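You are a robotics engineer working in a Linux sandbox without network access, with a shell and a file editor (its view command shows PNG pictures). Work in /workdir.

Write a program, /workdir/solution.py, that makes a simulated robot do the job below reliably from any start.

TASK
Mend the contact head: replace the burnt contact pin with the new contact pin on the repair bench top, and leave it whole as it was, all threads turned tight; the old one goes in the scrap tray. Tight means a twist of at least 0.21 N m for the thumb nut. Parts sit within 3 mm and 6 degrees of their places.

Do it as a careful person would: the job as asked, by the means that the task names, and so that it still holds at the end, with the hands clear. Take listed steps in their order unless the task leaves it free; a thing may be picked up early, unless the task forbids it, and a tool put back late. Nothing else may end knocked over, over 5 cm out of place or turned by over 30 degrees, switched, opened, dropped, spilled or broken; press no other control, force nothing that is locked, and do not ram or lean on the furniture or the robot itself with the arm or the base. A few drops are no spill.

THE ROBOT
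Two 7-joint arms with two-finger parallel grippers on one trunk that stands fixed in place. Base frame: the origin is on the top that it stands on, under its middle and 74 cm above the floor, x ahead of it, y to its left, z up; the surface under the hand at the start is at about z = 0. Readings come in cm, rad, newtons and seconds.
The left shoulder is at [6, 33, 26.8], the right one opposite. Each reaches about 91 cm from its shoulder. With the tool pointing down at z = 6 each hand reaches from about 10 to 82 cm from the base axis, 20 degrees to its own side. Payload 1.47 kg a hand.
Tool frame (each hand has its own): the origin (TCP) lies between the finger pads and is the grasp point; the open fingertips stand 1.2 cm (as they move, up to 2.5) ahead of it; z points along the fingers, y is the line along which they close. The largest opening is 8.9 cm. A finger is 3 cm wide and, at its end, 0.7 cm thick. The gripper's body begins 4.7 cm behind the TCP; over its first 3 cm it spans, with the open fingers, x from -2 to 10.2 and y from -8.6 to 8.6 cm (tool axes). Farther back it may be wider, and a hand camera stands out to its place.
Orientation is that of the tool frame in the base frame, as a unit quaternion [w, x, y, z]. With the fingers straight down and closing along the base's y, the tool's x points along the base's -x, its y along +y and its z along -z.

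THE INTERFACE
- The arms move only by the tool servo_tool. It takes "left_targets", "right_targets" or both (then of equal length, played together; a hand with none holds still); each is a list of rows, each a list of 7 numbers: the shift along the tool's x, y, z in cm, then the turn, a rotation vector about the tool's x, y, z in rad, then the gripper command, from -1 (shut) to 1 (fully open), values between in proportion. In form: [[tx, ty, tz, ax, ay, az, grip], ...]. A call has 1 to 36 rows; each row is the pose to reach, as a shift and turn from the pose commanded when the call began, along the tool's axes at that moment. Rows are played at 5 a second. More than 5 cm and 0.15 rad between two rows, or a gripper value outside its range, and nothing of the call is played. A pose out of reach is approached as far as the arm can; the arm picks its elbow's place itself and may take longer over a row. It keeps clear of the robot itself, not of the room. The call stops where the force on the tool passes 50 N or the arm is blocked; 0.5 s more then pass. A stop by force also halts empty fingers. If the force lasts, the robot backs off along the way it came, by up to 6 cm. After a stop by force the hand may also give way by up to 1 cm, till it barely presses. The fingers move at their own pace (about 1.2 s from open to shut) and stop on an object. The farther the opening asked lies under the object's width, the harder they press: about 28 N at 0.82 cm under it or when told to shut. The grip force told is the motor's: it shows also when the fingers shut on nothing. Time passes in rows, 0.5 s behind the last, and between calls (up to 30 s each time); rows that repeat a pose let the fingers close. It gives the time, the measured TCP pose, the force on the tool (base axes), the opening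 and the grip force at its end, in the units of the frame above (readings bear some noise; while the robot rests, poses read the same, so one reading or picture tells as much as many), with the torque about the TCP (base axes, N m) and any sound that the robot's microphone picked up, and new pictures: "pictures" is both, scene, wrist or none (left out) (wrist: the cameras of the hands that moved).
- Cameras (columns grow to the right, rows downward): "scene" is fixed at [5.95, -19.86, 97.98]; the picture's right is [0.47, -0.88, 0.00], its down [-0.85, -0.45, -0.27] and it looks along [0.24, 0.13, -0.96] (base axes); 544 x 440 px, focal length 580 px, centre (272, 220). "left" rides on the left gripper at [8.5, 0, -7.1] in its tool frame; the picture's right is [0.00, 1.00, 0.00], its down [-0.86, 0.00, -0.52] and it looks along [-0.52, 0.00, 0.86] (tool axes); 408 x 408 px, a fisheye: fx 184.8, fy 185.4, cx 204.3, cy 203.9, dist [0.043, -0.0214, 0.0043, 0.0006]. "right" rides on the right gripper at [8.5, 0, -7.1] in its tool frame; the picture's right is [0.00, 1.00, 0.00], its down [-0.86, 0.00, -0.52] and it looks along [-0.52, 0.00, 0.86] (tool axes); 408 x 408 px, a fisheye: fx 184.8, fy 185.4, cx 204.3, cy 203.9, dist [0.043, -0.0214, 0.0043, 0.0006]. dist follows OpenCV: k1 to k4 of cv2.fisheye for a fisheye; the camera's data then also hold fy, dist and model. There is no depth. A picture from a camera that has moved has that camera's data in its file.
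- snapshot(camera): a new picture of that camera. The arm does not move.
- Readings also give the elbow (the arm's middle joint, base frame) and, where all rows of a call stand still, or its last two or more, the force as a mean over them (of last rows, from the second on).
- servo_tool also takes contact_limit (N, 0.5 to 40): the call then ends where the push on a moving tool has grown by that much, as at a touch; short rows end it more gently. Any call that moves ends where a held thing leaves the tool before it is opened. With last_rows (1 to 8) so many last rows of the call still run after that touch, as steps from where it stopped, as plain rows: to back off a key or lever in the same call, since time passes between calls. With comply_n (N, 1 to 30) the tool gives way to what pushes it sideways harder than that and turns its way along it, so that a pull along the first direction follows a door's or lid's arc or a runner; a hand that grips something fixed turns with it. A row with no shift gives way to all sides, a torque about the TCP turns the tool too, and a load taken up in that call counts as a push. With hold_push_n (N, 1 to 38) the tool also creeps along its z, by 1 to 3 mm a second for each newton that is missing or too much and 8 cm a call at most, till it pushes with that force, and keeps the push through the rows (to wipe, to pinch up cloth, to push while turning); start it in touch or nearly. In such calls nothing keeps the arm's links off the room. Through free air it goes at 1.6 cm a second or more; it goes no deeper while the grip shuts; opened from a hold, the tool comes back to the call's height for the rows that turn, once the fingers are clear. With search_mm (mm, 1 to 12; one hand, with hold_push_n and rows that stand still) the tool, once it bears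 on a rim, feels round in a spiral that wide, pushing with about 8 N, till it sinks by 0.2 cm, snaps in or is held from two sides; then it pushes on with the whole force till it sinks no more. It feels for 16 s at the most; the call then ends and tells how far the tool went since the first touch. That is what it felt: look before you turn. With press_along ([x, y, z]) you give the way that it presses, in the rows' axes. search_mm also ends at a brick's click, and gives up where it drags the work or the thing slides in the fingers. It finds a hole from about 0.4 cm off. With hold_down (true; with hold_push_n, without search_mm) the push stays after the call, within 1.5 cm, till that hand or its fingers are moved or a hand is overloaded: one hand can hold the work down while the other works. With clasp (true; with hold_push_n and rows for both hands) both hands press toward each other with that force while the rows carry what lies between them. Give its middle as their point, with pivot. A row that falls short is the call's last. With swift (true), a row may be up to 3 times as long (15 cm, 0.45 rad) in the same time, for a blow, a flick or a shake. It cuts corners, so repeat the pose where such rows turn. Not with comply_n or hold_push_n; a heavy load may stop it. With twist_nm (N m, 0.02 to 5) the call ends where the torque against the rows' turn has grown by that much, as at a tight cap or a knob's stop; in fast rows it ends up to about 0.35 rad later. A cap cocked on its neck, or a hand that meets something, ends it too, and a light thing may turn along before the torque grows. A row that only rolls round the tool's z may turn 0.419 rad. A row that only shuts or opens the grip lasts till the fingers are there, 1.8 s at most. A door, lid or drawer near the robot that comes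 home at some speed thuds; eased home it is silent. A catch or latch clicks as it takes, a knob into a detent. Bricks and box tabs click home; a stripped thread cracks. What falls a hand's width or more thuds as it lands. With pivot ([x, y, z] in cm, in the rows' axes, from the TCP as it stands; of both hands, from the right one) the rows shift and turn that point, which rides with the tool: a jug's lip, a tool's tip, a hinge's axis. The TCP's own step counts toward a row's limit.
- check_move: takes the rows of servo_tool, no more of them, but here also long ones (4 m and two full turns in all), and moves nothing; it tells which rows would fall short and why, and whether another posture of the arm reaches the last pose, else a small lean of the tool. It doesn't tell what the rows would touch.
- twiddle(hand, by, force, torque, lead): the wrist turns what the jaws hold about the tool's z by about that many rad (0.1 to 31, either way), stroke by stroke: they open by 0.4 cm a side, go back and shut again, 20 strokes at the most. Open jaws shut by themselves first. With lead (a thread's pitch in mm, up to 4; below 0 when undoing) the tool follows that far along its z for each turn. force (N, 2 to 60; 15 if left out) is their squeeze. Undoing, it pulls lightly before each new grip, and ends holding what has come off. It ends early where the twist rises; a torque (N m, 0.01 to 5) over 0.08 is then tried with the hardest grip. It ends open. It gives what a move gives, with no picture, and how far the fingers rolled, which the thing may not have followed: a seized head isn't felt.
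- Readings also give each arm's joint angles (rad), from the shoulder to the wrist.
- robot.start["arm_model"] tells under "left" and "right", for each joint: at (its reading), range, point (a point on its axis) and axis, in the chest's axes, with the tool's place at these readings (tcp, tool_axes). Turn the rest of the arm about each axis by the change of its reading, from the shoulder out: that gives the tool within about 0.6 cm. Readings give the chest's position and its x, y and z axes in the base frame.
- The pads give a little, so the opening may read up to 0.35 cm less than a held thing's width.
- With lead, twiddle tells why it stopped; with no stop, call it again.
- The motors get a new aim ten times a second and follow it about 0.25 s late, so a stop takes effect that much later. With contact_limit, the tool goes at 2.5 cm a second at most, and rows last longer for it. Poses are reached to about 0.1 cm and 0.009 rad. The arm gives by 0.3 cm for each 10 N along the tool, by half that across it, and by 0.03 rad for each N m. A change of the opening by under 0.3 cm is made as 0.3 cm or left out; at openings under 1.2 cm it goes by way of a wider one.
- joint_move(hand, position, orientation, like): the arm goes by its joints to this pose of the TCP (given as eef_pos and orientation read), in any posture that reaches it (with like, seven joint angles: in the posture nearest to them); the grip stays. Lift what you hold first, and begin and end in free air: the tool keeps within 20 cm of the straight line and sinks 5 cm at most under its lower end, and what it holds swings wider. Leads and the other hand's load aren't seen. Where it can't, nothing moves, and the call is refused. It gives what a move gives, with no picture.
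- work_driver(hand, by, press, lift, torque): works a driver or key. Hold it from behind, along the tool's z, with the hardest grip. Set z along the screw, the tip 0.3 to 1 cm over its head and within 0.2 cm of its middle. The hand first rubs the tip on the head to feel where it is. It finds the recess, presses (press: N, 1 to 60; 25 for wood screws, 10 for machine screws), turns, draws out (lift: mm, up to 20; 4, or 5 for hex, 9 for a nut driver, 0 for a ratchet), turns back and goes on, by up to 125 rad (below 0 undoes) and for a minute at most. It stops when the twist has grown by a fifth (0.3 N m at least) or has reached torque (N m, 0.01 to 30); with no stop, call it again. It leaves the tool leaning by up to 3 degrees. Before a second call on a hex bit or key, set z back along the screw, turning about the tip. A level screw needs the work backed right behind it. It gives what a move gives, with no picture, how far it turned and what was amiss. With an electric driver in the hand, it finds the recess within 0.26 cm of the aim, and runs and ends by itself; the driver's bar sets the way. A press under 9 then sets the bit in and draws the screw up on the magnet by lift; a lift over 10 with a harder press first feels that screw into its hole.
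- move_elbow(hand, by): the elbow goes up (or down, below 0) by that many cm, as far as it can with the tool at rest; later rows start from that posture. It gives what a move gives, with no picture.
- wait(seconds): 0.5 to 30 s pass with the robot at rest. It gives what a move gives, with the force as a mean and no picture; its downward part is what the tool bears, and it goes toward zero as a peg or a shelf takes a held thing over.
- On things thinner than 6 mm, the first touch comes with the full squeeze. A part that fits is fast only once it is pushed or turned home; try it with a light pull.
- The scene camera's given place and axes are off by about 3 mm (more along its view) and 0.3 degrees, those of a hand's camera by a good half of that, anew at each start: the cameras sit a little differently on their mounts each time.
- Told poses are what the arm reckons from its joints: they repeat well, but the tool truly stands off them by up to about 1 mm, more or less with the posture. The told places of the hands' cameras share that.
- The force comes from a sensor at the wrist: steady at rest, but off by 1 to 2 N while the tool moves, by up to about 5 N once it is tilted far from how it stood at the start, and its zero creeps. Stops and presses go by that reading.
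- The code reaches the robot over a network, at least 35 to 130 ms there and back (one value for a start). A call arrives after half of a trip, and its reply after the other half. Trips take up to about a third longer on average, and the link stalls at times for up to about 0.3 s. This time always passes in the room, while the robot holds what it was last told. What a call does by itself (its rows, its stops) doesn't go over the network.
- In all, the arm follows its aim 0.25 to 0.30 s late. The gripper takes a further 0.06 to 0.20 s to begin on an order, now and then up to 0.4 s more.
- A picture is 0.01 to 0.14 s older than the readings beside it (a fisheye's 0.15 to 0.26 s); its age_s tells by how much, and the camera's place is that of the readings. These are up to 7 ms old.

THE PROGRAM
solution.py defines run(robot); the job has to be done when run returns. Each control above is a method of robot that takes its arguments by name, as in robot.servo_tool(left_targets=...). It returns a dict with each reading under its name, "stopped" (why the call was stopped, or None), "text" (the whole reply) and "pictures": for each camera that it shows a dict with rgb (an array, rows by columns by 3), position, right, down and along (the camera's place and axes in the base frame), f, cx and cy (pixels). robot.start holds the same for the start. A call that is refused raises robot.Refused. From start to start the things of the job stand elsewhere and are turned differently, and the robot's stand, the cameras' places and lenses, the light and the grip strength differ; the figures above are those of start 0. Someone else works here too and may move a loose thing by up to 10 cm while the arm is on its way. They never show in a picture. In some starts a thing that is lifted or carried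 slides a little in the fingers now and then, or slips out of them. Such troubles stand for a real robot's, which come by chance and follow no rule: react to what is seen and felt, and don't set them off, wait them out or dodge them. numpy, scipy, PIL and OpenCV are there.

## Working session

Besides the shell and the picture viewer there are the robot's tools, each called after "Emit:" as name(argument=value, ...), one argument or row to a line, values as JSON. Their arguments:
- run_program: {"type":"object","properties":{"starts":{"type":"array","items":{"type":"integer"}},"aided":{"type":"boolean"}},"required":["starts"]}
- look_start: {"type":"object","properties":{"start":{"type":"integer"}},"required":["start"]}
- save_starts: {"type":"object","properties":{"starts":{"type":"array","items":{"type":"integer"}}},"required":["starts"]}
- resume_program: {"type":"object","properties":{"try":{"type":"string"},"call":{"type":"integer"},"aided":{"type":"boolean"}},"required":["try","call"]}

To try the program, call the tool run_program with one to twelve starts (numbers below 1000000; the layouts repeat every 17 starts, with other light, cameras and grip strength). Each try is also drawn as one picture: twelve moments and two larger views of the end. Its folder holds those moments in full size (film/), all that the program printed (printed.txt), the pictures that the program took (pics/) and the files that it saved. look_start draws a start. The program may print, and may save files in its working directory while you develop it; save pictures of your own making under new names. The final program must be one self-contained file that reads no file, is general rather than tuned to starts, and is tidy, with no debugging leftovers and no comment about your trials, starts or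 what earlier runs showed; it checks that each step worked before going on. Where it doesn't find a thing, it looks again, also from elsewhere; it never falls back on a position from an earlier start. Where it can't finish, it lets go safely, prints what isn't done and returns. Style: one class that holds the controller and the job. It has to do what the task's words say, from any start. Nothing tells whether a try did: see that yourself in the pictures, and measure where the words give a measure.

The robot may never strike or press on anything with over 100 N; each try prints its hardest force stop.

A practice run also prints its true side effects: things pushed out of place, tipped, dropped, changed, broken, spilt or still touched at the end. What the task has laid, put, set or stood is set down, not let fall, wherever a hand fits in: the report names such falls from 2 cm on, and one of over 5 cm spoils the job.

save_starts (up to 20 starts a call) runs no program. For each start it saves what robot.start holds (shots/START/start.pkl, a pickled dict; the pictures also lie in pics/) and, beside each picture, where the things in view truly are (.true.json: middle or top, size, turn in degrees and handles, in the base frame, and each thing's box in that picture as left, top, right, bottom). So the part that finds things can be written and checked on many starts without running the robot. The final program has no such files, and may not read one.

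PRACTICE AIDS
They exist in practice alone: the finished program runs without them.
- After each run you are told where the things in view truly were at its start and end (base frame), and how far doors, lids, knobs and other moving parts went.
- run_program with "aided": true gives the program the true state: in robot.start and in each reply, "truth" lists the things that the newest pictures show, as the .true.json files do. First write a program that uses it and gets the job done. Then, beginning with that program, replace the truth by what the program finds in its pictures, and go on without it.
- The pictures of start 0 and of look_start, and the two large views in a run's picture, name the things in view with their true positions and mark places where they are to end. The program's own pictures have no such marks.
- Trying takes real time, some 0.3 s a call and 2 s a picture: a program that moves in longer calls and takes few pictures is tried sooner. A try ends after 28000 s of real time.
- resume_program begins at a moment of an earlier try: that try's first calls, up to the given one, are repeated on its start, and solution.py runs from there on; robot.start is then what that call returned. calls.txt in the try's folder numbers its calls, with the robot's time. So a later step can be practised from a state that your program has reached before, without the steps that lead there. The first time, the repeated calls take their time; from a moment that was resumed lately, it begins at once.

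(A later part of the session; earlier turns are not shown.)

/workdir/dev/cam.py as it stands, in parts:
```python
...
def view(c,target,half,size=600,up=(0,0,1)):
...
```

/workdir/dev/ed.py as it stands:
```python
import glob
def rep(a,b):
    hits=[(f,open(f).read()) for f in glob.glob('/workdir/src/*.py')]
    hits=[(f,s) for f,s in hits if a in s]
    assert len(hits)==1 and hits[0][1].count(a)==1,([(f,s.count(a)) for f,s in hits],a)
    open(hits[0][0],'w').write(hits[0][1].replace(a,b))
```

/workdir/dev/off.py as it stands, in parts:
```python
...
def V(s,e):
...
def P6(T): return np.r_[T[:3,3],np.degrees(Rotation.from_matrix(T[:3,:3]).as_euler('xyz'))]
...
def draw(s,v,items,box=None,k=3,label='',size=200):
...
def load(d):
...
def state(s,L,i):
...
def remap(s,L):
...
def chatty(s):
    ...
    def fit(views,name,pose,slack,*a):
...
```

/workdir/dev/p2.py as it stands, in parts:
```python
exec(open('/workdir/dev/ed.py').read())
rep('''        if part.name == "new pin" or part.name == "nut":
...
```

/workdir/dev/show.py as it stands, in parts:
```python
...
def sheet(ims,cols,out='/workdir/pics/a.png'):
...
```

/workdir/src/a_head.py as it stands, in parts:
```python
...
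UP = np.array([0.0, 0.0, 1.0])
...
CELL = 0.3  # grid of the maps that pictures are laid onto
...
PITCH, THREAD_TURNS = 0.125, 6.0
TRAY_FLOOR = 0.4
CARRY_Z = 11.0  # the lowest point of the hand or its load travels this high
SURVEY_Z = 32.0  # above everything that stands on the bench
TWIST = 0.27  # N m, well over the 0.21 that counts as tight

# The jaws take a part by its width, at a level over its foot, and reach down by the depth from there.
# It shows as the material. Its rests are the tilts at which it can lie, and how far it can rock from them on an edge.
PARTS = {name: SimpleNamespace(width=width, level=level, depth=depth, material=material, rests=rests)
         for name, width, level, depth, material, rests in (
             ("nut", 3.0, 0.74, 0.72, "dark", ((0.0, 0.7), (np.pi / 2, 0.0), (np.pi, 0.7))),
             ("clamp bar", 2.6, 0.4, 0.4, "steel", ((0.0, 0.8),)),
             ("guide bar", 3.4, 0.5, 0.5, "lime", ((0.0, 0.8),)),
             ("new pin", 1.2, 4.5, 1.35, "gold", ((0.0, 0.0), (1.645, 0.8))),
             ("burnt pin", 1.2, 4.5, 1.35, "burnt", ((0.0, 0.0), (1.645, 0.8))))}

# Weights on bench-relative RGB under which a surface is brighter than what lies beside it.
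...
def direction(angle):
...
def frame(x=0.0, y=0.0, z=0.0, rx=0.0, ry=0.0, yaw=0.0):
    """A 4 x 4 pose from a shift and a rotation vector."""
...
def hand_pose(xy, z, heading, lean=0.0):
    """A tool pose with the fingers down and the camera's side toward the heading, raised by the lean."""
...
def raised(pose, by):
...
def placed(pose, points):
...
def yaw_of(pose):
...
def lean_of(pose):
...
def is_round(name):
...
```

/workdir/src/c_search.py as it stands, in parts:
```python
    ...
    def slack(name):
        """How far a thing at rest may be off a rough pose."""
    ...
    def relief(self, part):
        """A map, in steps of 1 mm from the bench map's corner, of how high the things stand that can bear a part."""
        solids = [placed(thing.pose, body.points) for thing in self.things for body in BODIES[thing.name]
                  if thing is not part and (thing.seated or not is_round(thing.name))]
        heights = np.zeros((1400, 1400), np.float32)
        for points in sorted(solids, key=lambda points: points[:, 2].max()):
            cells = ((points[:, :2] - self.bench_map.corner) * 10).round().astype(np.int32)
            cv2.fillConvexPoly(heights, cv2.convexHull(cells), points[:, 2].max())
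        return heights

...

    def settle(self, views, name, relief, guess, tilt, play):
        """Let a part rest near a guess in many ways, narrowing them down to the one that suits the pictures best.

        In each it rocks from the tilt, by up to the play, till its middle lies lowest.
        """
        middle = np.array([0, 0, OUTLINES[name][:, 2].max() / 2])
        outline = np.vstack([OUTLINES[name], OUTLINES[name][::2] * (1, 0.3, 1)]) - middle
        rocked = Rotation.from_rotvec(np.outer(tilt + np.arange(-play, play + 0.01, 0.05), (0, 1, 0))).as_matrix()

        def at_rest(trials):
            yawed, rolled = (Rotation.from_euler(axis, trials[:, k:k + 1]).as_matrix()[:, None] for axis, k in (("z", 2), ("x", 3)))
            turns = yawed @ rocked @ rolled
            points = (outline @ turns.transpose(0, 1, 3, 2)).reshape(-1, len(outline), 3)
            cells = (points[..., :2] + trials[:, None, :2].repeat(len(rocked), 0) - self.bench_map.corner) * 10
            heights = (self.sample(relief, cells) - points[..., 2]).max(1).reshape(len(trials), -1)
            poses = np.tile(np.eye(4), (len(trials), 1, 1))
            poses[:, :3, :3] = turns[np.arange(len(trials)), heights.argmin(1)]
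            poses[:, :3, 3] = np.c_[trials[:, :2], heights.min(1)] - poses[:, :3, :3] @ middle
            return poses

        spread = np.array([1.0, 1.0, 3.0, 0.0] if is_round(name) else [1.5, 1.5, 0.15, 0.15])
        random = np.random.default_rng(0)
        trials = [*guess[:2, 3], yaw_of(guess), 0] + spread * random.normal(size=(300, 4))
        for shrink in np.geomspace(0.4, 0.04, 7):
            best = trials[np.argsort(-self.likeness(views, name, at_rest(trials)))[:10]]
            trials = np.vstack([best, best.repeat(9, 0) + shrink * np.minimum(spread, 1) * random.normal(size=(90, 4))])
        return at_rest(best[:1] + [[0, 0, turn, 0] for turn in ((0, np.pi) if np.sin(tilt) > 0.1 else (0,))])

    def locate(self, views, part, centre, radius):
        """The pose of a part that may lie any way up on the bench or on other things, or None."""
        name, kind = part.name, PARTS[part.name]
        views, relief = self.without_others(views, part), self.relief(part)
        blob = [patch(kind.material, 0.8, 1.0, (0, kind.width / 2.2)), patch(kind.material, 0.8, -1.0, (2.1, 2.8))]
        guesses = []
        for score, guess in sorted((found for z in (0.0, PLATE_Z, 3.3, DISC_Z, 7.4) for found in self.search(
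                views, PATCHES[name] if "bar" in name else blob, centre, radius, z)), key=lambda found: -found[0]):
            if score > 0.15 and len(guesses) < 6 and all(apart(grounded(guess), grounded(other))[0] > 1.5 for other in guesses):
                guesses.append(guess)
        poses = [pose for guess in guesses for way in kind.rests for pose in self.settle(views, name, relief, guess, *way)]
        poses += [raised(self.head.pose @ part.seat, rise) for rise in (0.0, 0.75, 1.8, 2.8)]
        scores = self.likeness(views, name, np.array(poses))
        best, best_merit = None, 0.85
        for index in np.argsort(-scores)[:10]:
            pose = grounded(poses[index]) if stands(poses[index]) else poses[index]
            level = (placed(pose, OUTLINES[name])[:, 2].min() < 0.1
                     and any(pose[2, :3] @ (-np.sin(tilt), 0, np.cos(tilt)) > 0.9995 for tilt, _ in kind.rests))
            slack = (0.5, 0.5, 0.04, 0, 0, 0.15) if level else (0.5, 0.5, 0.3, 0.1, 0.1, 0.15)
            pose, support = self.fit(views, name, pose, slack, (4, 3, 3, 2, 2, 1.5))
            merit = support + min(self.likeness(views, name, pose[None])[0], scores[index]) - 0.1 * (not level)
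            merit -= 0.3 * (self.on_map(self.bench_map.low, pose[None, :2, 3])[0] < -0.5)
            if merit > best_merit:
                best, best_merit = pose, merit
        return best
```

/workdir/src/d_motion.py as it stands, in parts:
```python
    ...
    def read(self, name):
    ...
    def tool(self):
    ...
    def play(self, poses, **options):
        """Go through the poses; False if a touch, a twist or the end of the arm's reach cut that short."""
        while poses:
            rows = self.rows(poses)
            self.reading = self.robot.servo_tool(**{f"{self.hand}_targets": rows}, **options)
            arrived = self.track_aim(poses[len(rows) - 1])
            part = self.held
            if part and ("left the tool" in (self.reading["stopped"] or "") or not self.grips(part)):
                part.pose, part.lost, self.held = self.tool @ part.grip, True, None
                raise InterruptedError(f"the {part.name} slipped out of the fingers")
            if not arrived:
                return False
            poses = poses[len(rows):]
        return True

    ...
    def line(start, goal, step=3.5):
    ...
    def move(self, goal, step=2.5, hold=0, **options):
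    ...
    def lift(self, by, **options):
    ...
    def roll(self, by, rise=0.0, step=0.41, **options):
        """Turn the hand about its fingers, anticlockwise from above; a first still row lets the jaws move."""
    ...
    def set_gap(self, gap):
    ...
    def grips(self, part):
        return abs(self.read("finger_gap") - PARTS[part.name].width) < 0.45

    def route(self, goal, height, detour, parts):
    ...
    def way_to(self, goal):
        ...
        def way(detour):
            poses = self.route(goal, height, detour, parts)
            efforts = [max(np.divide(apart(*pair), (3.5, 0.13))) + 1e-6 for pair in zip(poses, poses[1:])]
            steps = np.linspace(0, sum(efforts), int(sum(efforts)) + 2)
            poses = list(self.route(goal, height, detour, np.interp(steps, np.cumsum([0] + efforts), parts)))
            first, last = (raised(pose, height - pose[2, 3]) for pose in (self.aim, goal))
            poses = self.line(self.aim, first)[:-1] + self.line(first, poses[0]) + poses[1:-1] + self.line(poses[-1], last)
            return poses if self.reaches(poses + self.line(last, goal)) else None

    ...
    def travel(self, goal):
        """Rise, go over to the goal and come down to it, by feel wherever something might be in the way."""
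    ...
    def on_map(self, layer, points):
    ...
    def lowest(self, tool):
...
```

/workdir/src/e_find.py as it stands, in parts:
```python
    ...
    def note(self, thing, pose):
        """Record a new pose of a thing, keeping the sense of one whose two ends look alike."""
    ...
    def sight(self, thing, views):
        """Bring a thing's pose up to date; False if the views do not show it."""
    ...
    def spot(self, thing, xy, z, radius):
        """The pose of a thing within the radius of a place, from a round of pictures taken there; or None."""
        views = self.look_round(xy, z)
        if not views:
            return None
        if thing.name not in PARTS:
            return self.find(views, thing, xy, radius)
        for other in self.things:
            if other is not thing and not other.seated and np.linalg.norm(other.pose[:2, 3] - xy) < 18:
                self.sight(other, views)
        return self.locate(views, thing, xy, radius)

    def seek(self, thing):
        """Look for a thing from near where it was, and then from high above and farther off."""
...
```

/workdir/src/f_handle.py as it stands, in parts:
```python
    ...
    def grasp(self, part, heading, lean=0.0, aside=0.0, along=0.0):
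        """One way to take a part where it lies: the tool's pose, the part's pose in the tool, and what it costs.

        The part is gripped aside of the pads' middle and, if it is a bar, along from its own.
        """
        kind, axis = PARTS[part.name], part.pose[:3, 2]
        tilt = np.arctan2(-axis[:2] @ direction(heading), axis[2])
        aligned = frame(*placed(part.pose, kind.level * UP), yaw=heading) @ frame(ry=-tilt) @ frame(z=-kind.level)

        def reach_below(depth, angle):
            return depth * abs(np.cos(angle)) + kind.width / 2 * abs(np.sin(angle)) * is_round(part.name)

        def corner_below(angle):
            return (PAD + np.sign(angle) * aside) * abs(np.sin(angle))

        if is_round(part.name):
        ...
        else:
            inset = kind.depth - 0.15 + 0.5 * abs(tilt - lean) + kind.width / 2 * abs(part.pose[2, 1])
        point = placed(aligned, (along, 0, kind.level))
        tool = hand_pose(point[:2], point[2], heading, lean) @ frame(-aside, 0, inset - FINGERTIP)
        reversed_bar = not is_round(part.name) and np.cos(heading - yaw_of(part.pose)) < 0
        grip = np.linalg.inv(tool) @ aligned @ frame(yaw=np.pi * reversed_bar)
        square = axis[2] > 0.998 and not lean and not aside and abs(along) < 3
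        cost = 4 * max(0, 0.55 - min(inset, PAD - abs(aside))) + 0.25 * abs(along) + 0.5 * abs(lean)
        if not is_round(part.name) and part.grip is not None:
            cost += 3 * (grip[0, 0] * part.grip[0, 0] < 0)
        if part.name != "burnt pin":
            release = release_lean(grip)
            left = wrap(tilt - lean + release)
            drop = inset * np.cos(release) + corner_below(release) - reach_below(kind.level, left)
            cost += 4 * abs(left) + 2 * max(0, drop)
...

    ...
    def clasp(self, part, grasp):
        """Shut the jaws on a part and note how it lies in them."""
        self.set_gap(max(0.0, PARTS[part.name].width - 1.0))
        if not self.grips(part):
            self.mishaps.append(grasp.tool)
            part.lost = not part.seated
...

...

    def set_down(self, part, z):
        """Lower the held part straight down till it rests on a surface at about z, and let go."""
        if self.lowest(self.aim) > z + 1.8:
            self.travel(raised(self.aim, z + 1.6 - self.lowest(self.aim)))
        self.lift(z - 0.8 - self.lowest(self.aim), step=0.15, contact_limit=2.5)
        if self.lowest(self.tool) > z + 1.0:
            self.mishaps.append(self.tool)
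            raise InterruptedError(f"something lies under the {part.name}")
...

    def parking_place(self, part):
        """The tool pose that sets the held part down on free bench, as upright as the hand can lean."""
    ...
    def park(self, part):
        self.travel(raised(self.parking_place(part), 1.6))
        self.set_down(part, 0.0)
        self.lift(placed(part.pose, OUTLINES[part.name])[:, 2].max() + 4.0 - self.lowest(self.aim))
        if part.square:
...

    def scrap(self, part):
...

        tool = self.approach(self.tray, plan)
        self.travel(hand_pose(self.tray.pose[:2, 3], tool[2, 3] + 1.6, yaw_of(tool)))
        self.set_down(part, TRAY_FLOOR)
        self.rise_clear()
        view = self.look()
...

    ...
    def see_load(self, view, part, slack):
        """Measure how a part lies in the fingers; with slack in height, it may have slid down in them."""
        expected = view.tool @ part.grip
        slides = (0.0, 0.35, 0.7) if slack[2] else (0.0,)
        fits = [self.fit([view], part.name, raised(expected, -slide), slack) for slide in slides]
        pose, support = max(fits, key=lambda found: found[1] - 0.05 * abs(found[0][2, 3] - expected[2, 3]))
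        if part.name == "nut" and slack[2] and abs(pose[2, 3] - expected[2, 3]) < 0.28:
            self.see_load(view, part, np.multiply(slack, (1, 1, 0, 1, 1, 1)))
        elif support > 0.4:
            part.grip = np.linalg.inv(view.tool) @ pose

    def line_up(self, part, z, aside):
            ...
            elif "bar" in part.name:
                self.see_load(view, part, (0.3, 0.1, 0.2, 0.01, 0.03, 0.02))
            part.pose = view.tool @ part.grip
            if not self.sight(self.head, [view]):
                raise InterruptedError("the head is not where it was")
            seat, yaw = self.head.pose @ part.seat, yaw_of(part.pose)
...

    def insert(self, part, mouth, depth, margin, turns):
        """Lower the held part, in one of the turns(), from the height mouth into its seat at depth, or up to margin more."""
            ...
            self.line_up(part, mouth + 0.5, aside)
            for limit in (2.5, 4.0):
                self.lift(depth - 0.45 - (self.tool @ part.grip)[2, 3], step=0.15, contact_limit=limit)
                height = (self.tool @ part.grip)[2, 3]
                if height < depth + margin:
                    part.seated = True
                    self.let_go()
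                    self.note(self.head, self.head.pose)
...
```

```bash
cd /workdir && grep -l "slipped" runs/*/printed.txt | while read f; do echo "$f: $(grep -v '^calls' $f | uniq -c | tr -s ' ' | tr '\n' '|' | cut -c1-260)"; done; ls runs/025_start33; ls runs | wc -l
```

```text
runs/015_start0/printed.txt:  1 the nut slipped out of the fingers: trying again| 1 not done: the nut does not stay in one place|
runs/019_start13/printed.txt:  1 the guide bar slipped out of the fingers: trying again| 4 the fingers met something over the guide bar: trying again| 1 not done: the guide bar keeps getting away|
runs/022_start18/printed.txt:  1 the guide bar slipped out of the fingers; trying again| 1 not done: fit three sound pins|
runs/022_start24/printed.txt:  1 the nut slipped out of the fingers; trying again| 1 stopped: the arm cannot get to the nut| 1 not done: take off the nut; take off the clamp bar; take off the guide bar; put the burnt pin in the tray; fit the new pin; fit the guide bar; fit the clamp bar; s
runs/022_start33/printed.txt:  1 the clamp bar slipped out of the fingers; trying again| 1 stopped: the arm cannot get to the clamp bar| 1 not done: fit the clamp bar; screw the nut tight; screw the nut tight|
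runs/025_start24/printed.txt:  1 the guide bar slipped out of the fingers; trying again| 1 stopped: the guide bar is nowhere to be seen| 1 not done: take off the guide bar; put the burnt pin in the tray; fit the new pin; fit the guide bar; fit the clamp bar; screw the nut tight; screw the 
runs/025_start25/printed.txt:  1 the new pin slipped out of the fingers; trying again| 1 stopped: row 1 steps farther than a row can; nothing moved| 1 not done: fit the new pin; fit the guide bar; fit the clamp bar; screw the nut tight; screw the nut tight|
runs/025_start33/printed.txt:  5 something is in the way; trying again| 1 the burnt pin slipped out of the fingers; trying again| 1 stopped: row 1 steps farther than a row can; nothing moved| 1 not done: put the burnt pin in the tray; fit the new pin; fit the guide bar; fit the clamp bar; 
calls.txt
film
film.png
log.pkl
map.pkl
pics
printed.txt
solution.py
trace.txt
62
```

```bash
cd /workdir && cat dev/maps.py; python3 dev/maps.py 025_start24 025_start25 025_start33 025_start19
```

```text
exec(open('/workdir/dev/off.py').read())
def mapim(d,i=None,k=2.2,ways=()):
    s,L=load(d); s.bench_map=SimpleNamespace(**pickle.load(open('/workdir/runs/'+d+'/map.pkl','rb'))); m=s.bench_map
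    if i is None: i=[j for j,e in enumerate(L) if 'park' in e['tag']][-1]
    state(s,L,i)
    im=np.full((*m.low.shape,3),200,np.uint8); im[m.low<=0]=(150,110,110); im[m.tall<=0]=(70,70,70)
    im=cv2.resize(im,None,fx=k,fy=k,interpolation=cv2.INTER_NEAREST)
    px=lambda p:(((np.array(p)[...,:2]-m.corner)/CELL+.5)*k).round().astype(np.int32)
    for t in s.things: cv2.polylines(im,[cv2.convexHull(px(placed(t.pose,OUTLINES[t.name])))],True,(0,0,255),1)
    for x in L[1]['truth']+L[0]['truth']:
        if x['name']=='leaflet':
            c=placed(frame(*x['centre'][:2],yaw=np.radians(x['yaw'])),[(a*x['size'][0]/2,b*x['size'][1]/2,0) for a,b in((1,1),(1,-1),(-1,-1),(-1,1))]); cv2.polylines(im,[px(c)],True,(255,0,0),1)
    for p in ((0,0),(6,33),(6,-33)): cv2.circle(im,tuple(px(p)),4,(0,160,0),-1)
    for w in ways: cv2.polylines(im,[px(w)],False,(255,255,0),1)
    a=px((-15,-55)); b=px((70,50)); im=im[a[1]:b[1],a[0]:b[0]][::-1].copy(); cv2.putText(im,d,(5,18),0,.6,(255,255,0),1); return im
if __name__=='__main__': sheet([mapim(d) for d in sys.argv[1:]],min(3,len(sys.argv)-1))
```

View /workdir/pics/a.png

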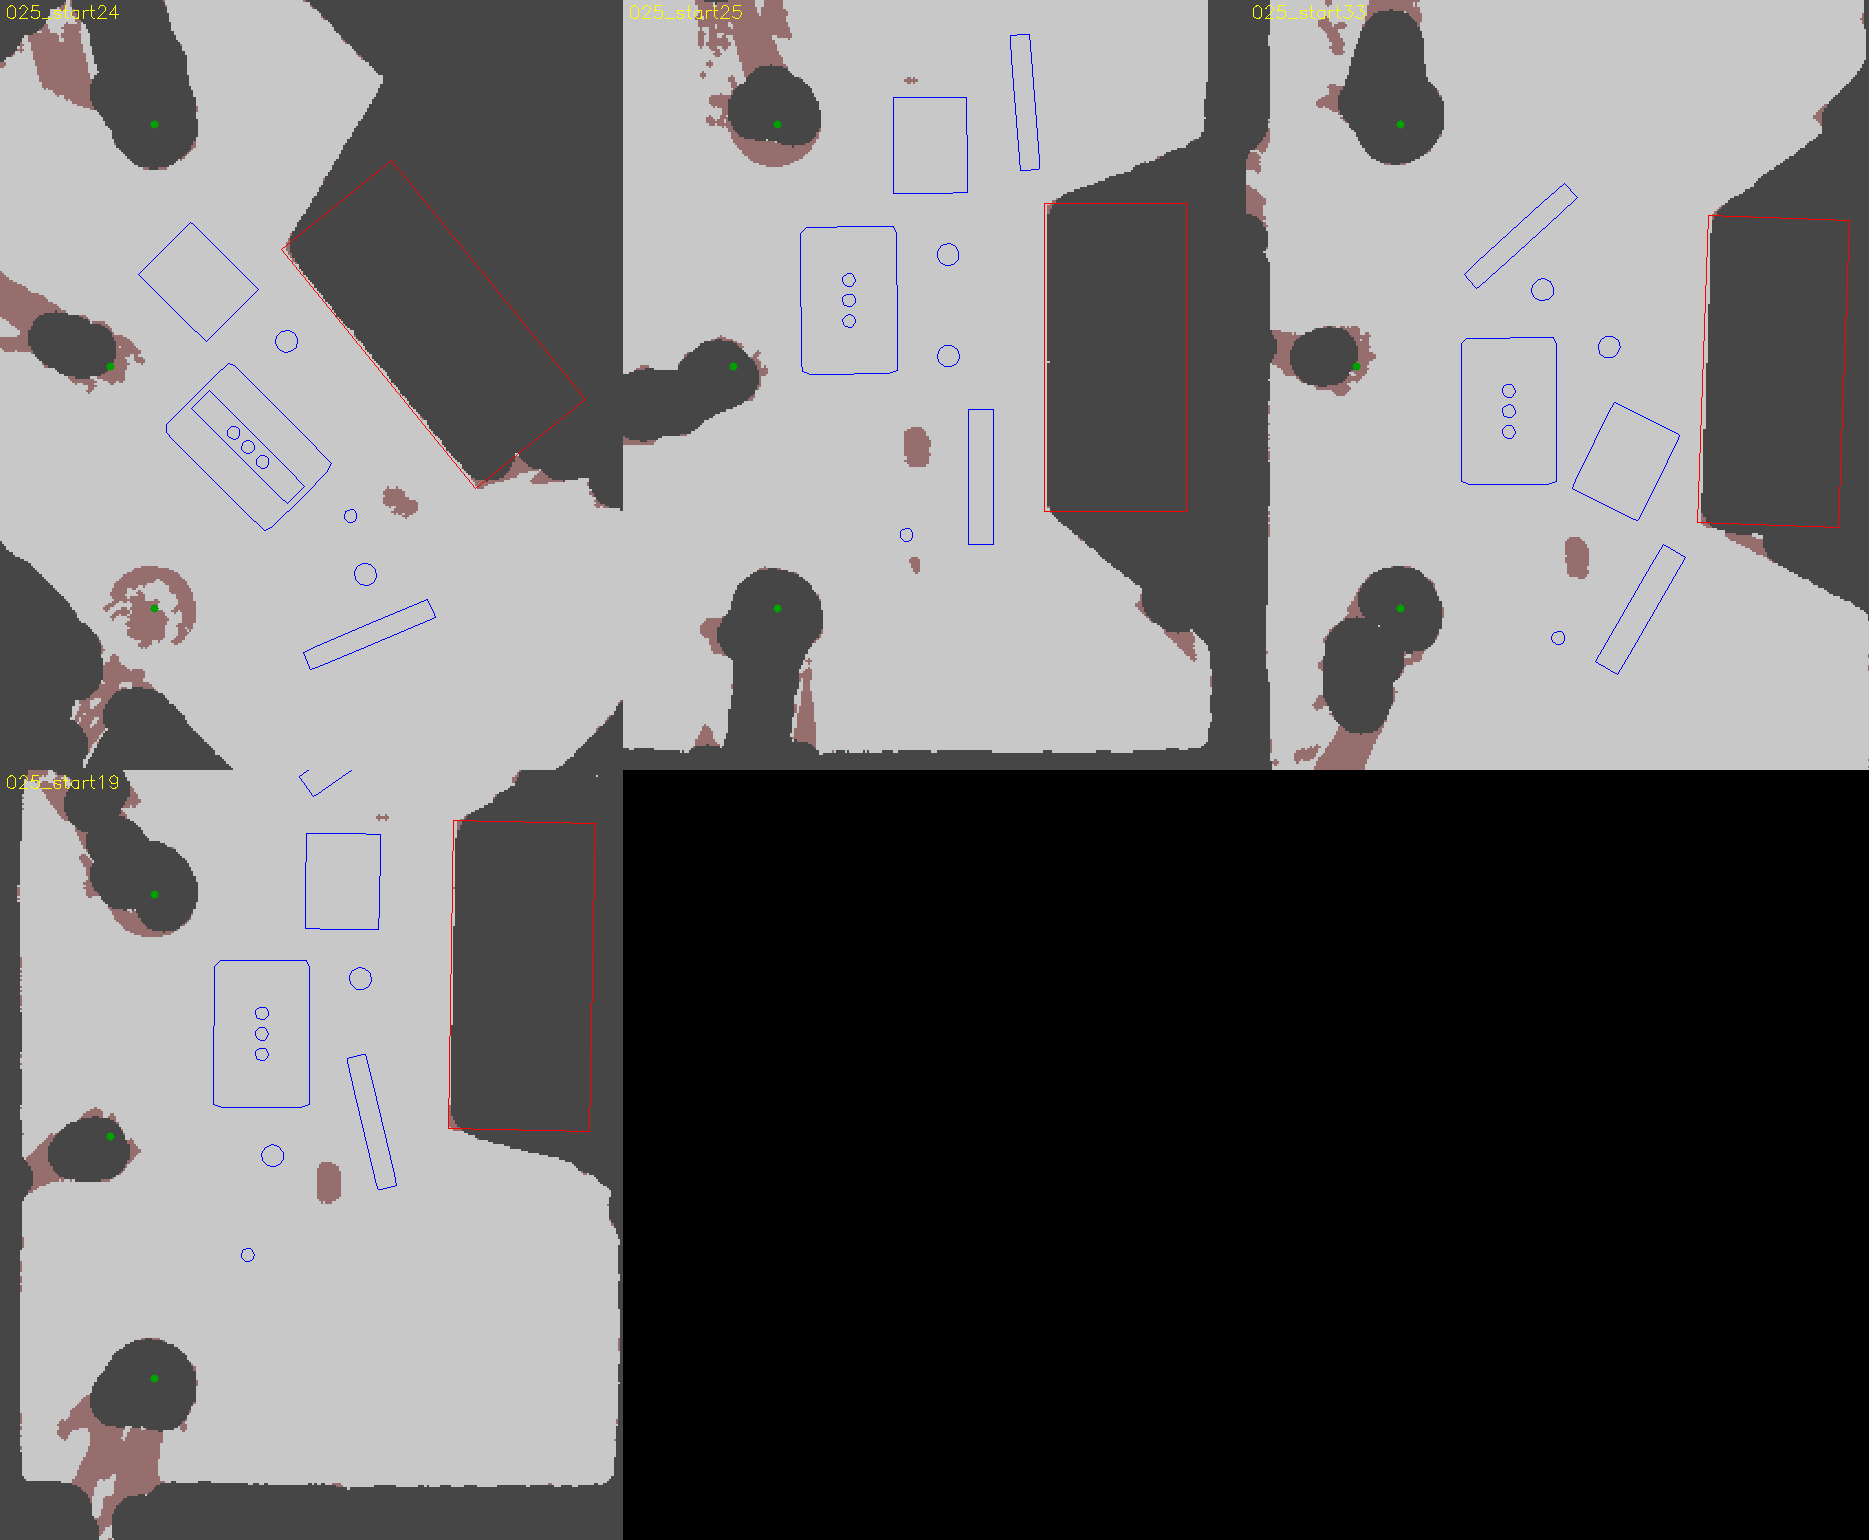

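```bash
cd /workdir && cp -r src dev/src_025 && cat > /tmp/e.py <<'E'
exec(open('/workdir/dev/ed.py').read())
rep("+ poses[1:-1] + self.line(poses[-1], last)","+ poses[1:] + self.line(poses[-1], last)")
rep("CARRY_Z = 11.0 ","CARRY_Z = 12.0 ")
rep("TRAY_FLOOR = 0.4\n","TRAY_FLOOR = 0.4\nCLUTTER_Z = 2.4  # about how high the small things are that have no part in the job\n")
rep('''# The jaws take a part by its width, at a level over its foot, and reach down by the depth from there.
# It shows as the material. Its rests are the tilts at which it can lie, and how far it can rock from them on an edge.
PARTS = {name: SimpleNamespace(width=width, level=level, depth=depth, material=material, rests=rests)
         for name, width, level, depth, material, rests in (
             ("nut", 3.0, 0.74, 0.72, "dark", ((0.0, 0.7), (np.pi / 2, 0.0), (np.pi, 0.7))),
             ("clamp bar", 2.6, 0.4, 0.4, "steel", ((0.0, 0.8),)),
             ("guide bar", 3.4, 0.5, 0.5, "lime", ((0.0, 0.8),)),
             ("new pin", 1.2, 4.5, 1.35, "gold", ((0.0, 0.0), (1.645, 0.8))),
             ("burnt pin", 1.2, 4.5, 1.35, "burnt", ((0.0, 0.0), (1.645, 0.8))))}
''','''# The ways in which parts come to rest: a tilt, how far they can rock from it on an edge, and a roll.
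NUT_RESTS = ((0.0, 0.7, 0.0), (np.pi / 2, 0.0, 0.0), (np.pi, 0.7, 0.0))
BAR_RESTS = ((0.0, 0.8, 0.0), (0.0, 0.8, np.pi / 2))
PIN_RESTS = ((0.0, 0.0, 0.0), (1.645, 0.8, 0.0))
# The jaws take a part by its width, at a level over its foot, and reach down by the depth from there.
# It can sink in them by the slide and still be held. It shows as the material.
PARTS = {name: SimpleNamespace(width=width, level=level, depth=depth, slide=slide, material=material, rests=rests)
         for name, width, level, depth, slide, material, rests in (
             ("nut", 3.0, 0.74, 0.72, 0.7, "dark", NUT_RESTS),
             ("clamp bar", 2.6, 0.4, 0.4, 0.7, "steel", BAR_RESTS),
             ("guide bar", 3.4, 0.5, 0.5, 0.7, "lime", BAR_RESTS),
             ("new pin", 1.2, 4.5, 1.35, 2.45, "gold", PIN_RESTS),
             ("burnt pin", 1.2, 4.5, 1.35, 2.45, "burnt", PIN_RESTS))}
''')
rep('''        heights = np.zeros((1400, 1400), np.float32)
''','''        clutter = (self.bench_map.low < -0.4) & (self.bench_map.tall > 0)
        heights = cv2.resize(np.float32(CLUTTER_Z) * clutter, None, fx=CELL * 10, fy=CELL * 10, interpolation=cv2.INTER_NEAREST)
''')
rep("def settle(self, views, name, relief, guess, tilt, play):","def settle(self, views, name, relief, guess, tilt, play, roll):")
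rep("[1.5, 1.5, 0.15, 0.15])","[1.5, 1.5, 0.15, 0.3])")
rep("trials = [*guess[:2, 3], yaw_of(guess), 0] +","trials = [*guess[:2, 3], yaw_of(guess), roll] +")
rep("> 0.9995 for tilt, _ in kind.rests))","> 0.9995 for tilt, _, _ in kind.rests))")
rep("merit -= 0.3 * (self.on_map(self.bench_map.low, pose[None, :2, 3])[0] < -0.5)","merit -= 0.3 * (is_round(name) and self.on_map(self.bench_map.low, pose[None, :2, 3])[0] < -0.5)")
# play: a refusal is a move cut short
rep('''            self.reading = self.robot.servo_tool(**{f"{self.hand}_targets": rows}, **options)
''','''            try:
                self.reading = self.robot.servo_tool(**{f"{self.hand}_targets": rows}, **options)
            except self.robot.Refused:
                return False
''')
rep('''        return abs(self.read("finger_gap") - PARTS[part.name].width) < 0.45
''','''        """Whether something stops the jaws that is no wider than the part."""
        return self.gap + 0.4 < self.read("finger_gap") < PARTS[part.name].width + 0.6
''')
rep('''        tilt = np.arctan2(-axis[:2] @ direction(heading), axis[2])
        aligned = frame(*placed(part.pose, kind.level * UP), yaw=heading) @ frame(ry=-tilt) @ frame(z=-kind.level)
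''','''        reversed_bar = not is_round(part.name) and np.cos(heading - yaw_of(part.pose)) < 0
        if is_round(part.name):
            tilt = np.arctan2(-axis[:2] @ direction(heading), axis[2])
        else:
            tilt = lean_of(part.pose) * (-1 if reversed_bar else 1)
        on_edge = not is_round(part.name) and abs(part.pose[2, 1]) > 0.85
        level = kind.width / 2 if on_edge else kind.level
        aligned = frame(*placed(part.pose, kind.level * UP), yaw=heading) @ frame(ry=-tilt) @ frame(z=-level)
''')
rep('''            inset = kind.depth - 0.15 + 0.5 * abs(tilt - lean) + kind.width / 2 * abs(part.pose[2, 1])
        point = placed(aligned, (along, 0, kind.level))
''','''            inset = kind.depth - 0.15 + 0.5 * abs(tilt - lean) + kind.width / 2 * abs(part.pose[2, 1]) * (not on_edge)
        point = placed(aligned, (along, 0, level))
''')
rep('''        reversed_bar = not is_round(part.name) and np.cos(heading - yaw_of(part.pose)) < 0
        grip =''','''        grip =''')
rep("square = axis[2] > 0.998 and not lean","square = (axis[2] if is_round(part.name) else abs(axis[2])) > 0.998 and not lean")
rep("reach_below(kind.level, left)","reach_below(level, left)")
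rep('''        self.set_gap(max(0.0, PARTS[part.name].width - 1.0))
''','''        self.set_gap(PARTS[part.name].width - 1.0 if grasp.square else 0.0)
''')
rep('''        if self.lowest(self.aim) > z + 1.8:
            self.travel(raised(self.aim, z + 1.6 - self.lowest(self.aim)))
        self.lift(z - 0.8 - self.lowest(self.aim), step=0.15, contact_limit=2.5)
        if self.lowest(self.tool) > z + 1.0:
''','''        for limit in (2.5, 4.0):
            self.lift(z - 0.8 - self.lowest(self.aim), step=0.15, contact_limit=limit)
            if self.lowest(self.tool) < z + 1.0:
                break
        if self.lowest(self.tool) > z + PARTS[part.name].slide + 0.3:
''')
rep('''    def set_down(self, part, z):
        """Lower the held part straight down till it rests on a surface at about z, and let go."""
''','''    def set_down(self, part, tool):
        """Bring the held part down till it rests on what is under it with the tool at about this pose, and let go."""
        z = self.lowest(tool)
        self.travel(raised(tool, PARTS[part.name].slide + 0.9))
''')
rep('''        self.travel(raised(self.parking_place(part), 1.6))
        self.set_down(part, 0.0)
''','''        """Set the held part down on free bench; a bar that is held by its thickness is then tipped onto its face."""
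        on_edge = "bar" in part.name and self.read("finger_gap") < PARTS[part.name].width - 1.0
        self.set_down(part, self.parking_place(part))
        if on_edge:
            self.lift(0.6)
            self.move(self.aim @ frame(y=4.0), step=0.3, contact_limit=6)
''')
rep('''        self.travel(hand_pose(self.tray.pose[:2, 3], tool[2, 3] + 1.6, yaw_of(tool)))
        self.set_down(part, TRAY_FLOOR)
''','''        self.set_down(part, hand_pose(self.tray.pose[:2, 3], tool[2, 3], yaw_of(tool)))
''')
rep('''        expected = view.tool @ part.grip
        slides = (0.0, 0.35, 0.7) if slack[2] else (0.0,)
        fits = [self.fit([view], part.name, raised(expected, -slide), slack) for slide in slides]
        pose, support = max(fits, key=lambda found: found[1] - 0.05 * abs(found[0][2, 3] - expected[2, 3]))
''','''        expected = view.tool @ part.grip
        slides = np.arange(0, PARTS[part.name].slide + 0.1, 0.35) if slack[2] else (0.0,)
        fits = [self.fit([view], part.name, raised(expected, -slide), slack) for slide in slides]
        pose, support = max(fits, key=lambda found: found[1] - 0.08 * abs(found[0][2, 3] - expected[2, 3]))
''')
rep('''        elif support > 0.4:
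''','''        elif support > (0.55 if "pin" in part.name and slack[2] else 0.4):
''')
rep('''                self.see_load(view, part, (0.3, 0.1, 0.2, 0.01, 0.03, 0.02))
''','''                self.see_load(view, part, (0.3, 0.1, 0.2, 0.01, 0.03, 0.02))
            else:
                self.see_load(view, part, (0, 0, 0.2, 0, 0, 0))
''')
# things that are missed near a lost part
rep('''            if other is not thing and not other.seated and np.linalg.norm(other.pose[:2, 3] - xy) < 18:
                self.sight(other, views)
''','''            if other is not thing and not other.seated and np.linalg.norm(other.pose[:2, 3] - xy) < 18:
                if not self.sight(other, views) and other.name in PARTS and not other.lost:
                    pose = self.locate(views, other, other.pose[:2, 3], 8.0)
                    self.note(other, other.pose if pose is None else pose)
''')
E
python3 /tmp/e.py && cat > dev/f6.py <<'E'
exec(open('/workdir/dev/off.py').read())
s,L=load('025_start24'); chatty(s)
remap(s,L)
state(s,L,15)
print([(i,e['tag']) for i,e in enumerate(L)][10:20])
views=[V(s,e) for e in L[14:18]]
ims=[];items=[]
for nm,rad in (('new pin',8),('guide bar',18)):
    part=[t for t in s.things if t.name==nm][0]
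    print(nm,s.sight(part,views))
    t=time.time(); P=s.locate(views,part,part.pose[:2,3],rad); print(time.time()-t,None if P is None else P6(P))
    if P is not None: items.insert(0,(nm,P)); part.pose=P
print([(t['name'],t['centre'],t['yaw'],t['tilt']) for t in L[14]['truth'] if 'centre' in t and('guide' in t['name'] or 'pin' in t['name'])])
sheet([draw(s,v,items,k=2,size=240) for v in views],2)
E
python3 dev/f6.py
```

```text
[(10, 'park/look'), (11, 'reach_round/look'), (12, 'park/look'), (13, 'reach_round/look'), (14, 'seek/look'), (15, 'seek/look'), (16, 'seek/look'), (17, 'seek/look'), (18, 'seek/look'), (19, 'seek/look')]
    [ 32.8 -20.4   0.    0.    0.    0.3] -> [ 32.81 -20.71   0.     0.     0.    -0.06] level sup 0.06 like 0.05 0.03
    [ 35.5 -22.8   0.    0.    0.    0. ] -> [ 35.55 -22.89  -0.01   0.     0.    -1.12] level sup 0.17 like 0.30 0.31
new pin False
    [ 33.7 -21.5   0.    0.    0.   26.2] -> [ 34.2  -21.68   0.01   0.     0.    26.91] level sup 0.19 like 0.23 0.38
    [ 36.  -14.6  14.  180.   57.1 116.9] -> [ 35.7  -14.69  14.33 177.6   59.81 121.13] loose sup 0.16 like 0.21 0.03
    [  38.4  -20.1   13.8 -180.    39.9  116.4] -> [  38.6   -19.82   13.78 -179.86   38.44  113.67] loose sup 0.11 like 0.20 0.11
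    [ 36.9 -14.9   9.1   0.    0.   59.6] -> [ 36.65 -15.14   9.02   2.84   4.15  59.86] loose sup 0.12 like 0.18 0.12
    [ 36.2 -26.6  13.4 180.   39.9 -55.2] -> [ 36.01 -26.62  13.05 178.86  38.63 -55.61] loose sup 0.09 like 0.12 0.05
    [ 36.2 -26.9  13.4 180.   39.9 -57.7] -> [ 36.   -26.72  13.27 179.24  36.2  -57.09] loose sup 0.09 like 0.12 0.06
    [ 39.8 -22.7   9.6   0.    0.   97.5] -> [ 39.3  -23.05   9.47   6.75   3.56  97.9 ] loose sup 0.07 like 0.10 -0.02
    [ 39.  -21.5  10.3   0.    0.   72.2] -> [ 39.21 -21.4   10.34   0.81   2.74  71.85] loose sup 0.08 like 0.10 0.06
    [ 35.2 -25.1   8.6   0.    0.   78.8] -> [ 35.07 -25.05   8.42   0.87   0.29  78.42] loose sup 0.07 like 0.09 0.08
    [  33.9  -25.3    6.6 -180.    39.9  -95.4] -> [ 34.54 -24.5    6.15 176.27  30.41 -91.22] loose sup 0.31 like 0.09 0.15
3.8182127475738525 None
    [ 35.  -17.5  11.    0.1   0.2 111.3] -> [ 35.02 -17.45  10.97   0.12   0.22 112.13] level sup 0.17 like 0.00 -0.00
guide bar False
    [ 31.2 -13.9   4.  129.9   2.9 137. ] -> [ 30.94 -13.74   3.18 114.38   7.07 135.53] loose sup 0.48 like 0.38 0.21
    [ 31.4 -13.9   3.6 123.4   0.  138.4] -> [ 30.93 -13.73   3.13 114.73   6.63 135.62] loose sup 0.48 like 0.34 0.22
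    [ 32.3 -14.5   2.6 -29.1  -2.9 137.8] -> [ 32.49 -14.47   2.77 -44.37   0.24 137.59] loose sup 0.33 like 0.31 0.24
    [ 32.1 -13.9   2.2 -21.6   0.  136.7] -> [ 32.24 -13.79   2.17 -38.05   2.07 137.75] loose sup 0.32 like 0.31 0.31
    [ 31.  -14.    3.9   9.7  -5.7 138.2] -> [ 30.83 -14.07   3.8   12.08   3.85 136.65] loose sup 0.38 like 0.30 0.30
    [ 33.  -14.7   2.5 -34.3  -2.9 137.6] -> [ 33.01 -14.72   2.4  -50.61  -1.27 137.71] loose sup 0.31 like 0.28 0.18
    [ 33.9 -16.4   3.3 147.   -2.9 137.5] -> [ 33.67 -16.27   3.18 129.13   0.74 137.9 ] loose sup 0.27 like 0.27 0.21
    [ 35.5 -17.9   3.1 137.8  -2.9 136.7] -> [ 35.27 -17.77   3.26 121.03   1.41 137.3 ] loose sup 0.26 like 0.23 0.12
    [ 29.7 -12.2   2.9  10.6 -17.2 142.3] -> [ 29.49 -12.4    2.54   9.76 -12.6  140.82] loose sup 0.28 like 0.21 0.18
    [ 26.8  -9.6   3.6 130.    0.  134. ] -> [ 26.72  -9.53   2.59 114.28   4.76 134.96] loose sup 0.39 like 0.19 0.08
3.877368450164795 None
[('contact pin', [16.8, -8.9, 6.3], -45.0, 0), ('contact pin', [18.8, -10.9, 6.3], -45.0, 0), ('contact pin', [36.2, -23.2, 0.8], 21.0, 95), ('guide bar', [31.6, -12.9, 2.9], -45.0, 90), ('burnt contact pin', [20.8, -12.9, 6.3], -45.0, 0)]Traceback (most recent call last):
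  File "/workdir/dev/f6.py", line 14, in <module>
    sheet([draw(s,v,items,k=2,size=240) for v in views],2)
           ~~~~^^^^^^^^^^^^^^^^^^^^^^^^
  File "<string>", line 20, in draw
IndexError: list index out of range
```

```bash
cd /workdir && cat > /tmp/e.py <<'E'
exec(open('/workdir/dev/ed.py').read())
rep("if thing is not part and (thing.seated or not is_round(thing.name))]","if thing is not part and not thing.lost and (thing.seated or not is_round(thing.name))]")
E
python3 /tmp/e.py && cat > dev/f6.py <<'E'
exec(open('/workdir/dev/off.py').read())
s,L=load('025_start24'); chatty(s)
remap(s,L)
state(s,L,15)
views=[V(s,e) for e in L[14:18]]
T=frame(31.6,-12.9,2.9,yaw=np.radians(-45))@frame(ry=-.13)@frame(rx=np.pi/2)@frame(z=-.5)
P,sup=s.fit(views,'guide bar',T,(0.5, 0.5, 0.3, 0.1, 0.1, 0.15),(4, 3, 3, 2, 2, 1.5))
ims=[draw(s,v,[('guide bar',P)],k=1.8,size=240) for v in views]
for v in views:
    v.rgb=(np.dstack([v.classes['lime'],v.classes['green'],v.classes['green']*0])*255).astype(np.uint8)
ims+=[draw(s,v,[('guide bar',P)],k=1.8,size=240) for v in views]
sheet(ims,4)
E
python3 dev/f6.py
```

```text
    [ 32.  -12.5   2.9  90.   -7.4 -45. ] -> [ 31.96 -12.67   2.94  90.28  -7.19 -44.71] loose sup 0.74 like 0.13 0.14
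```

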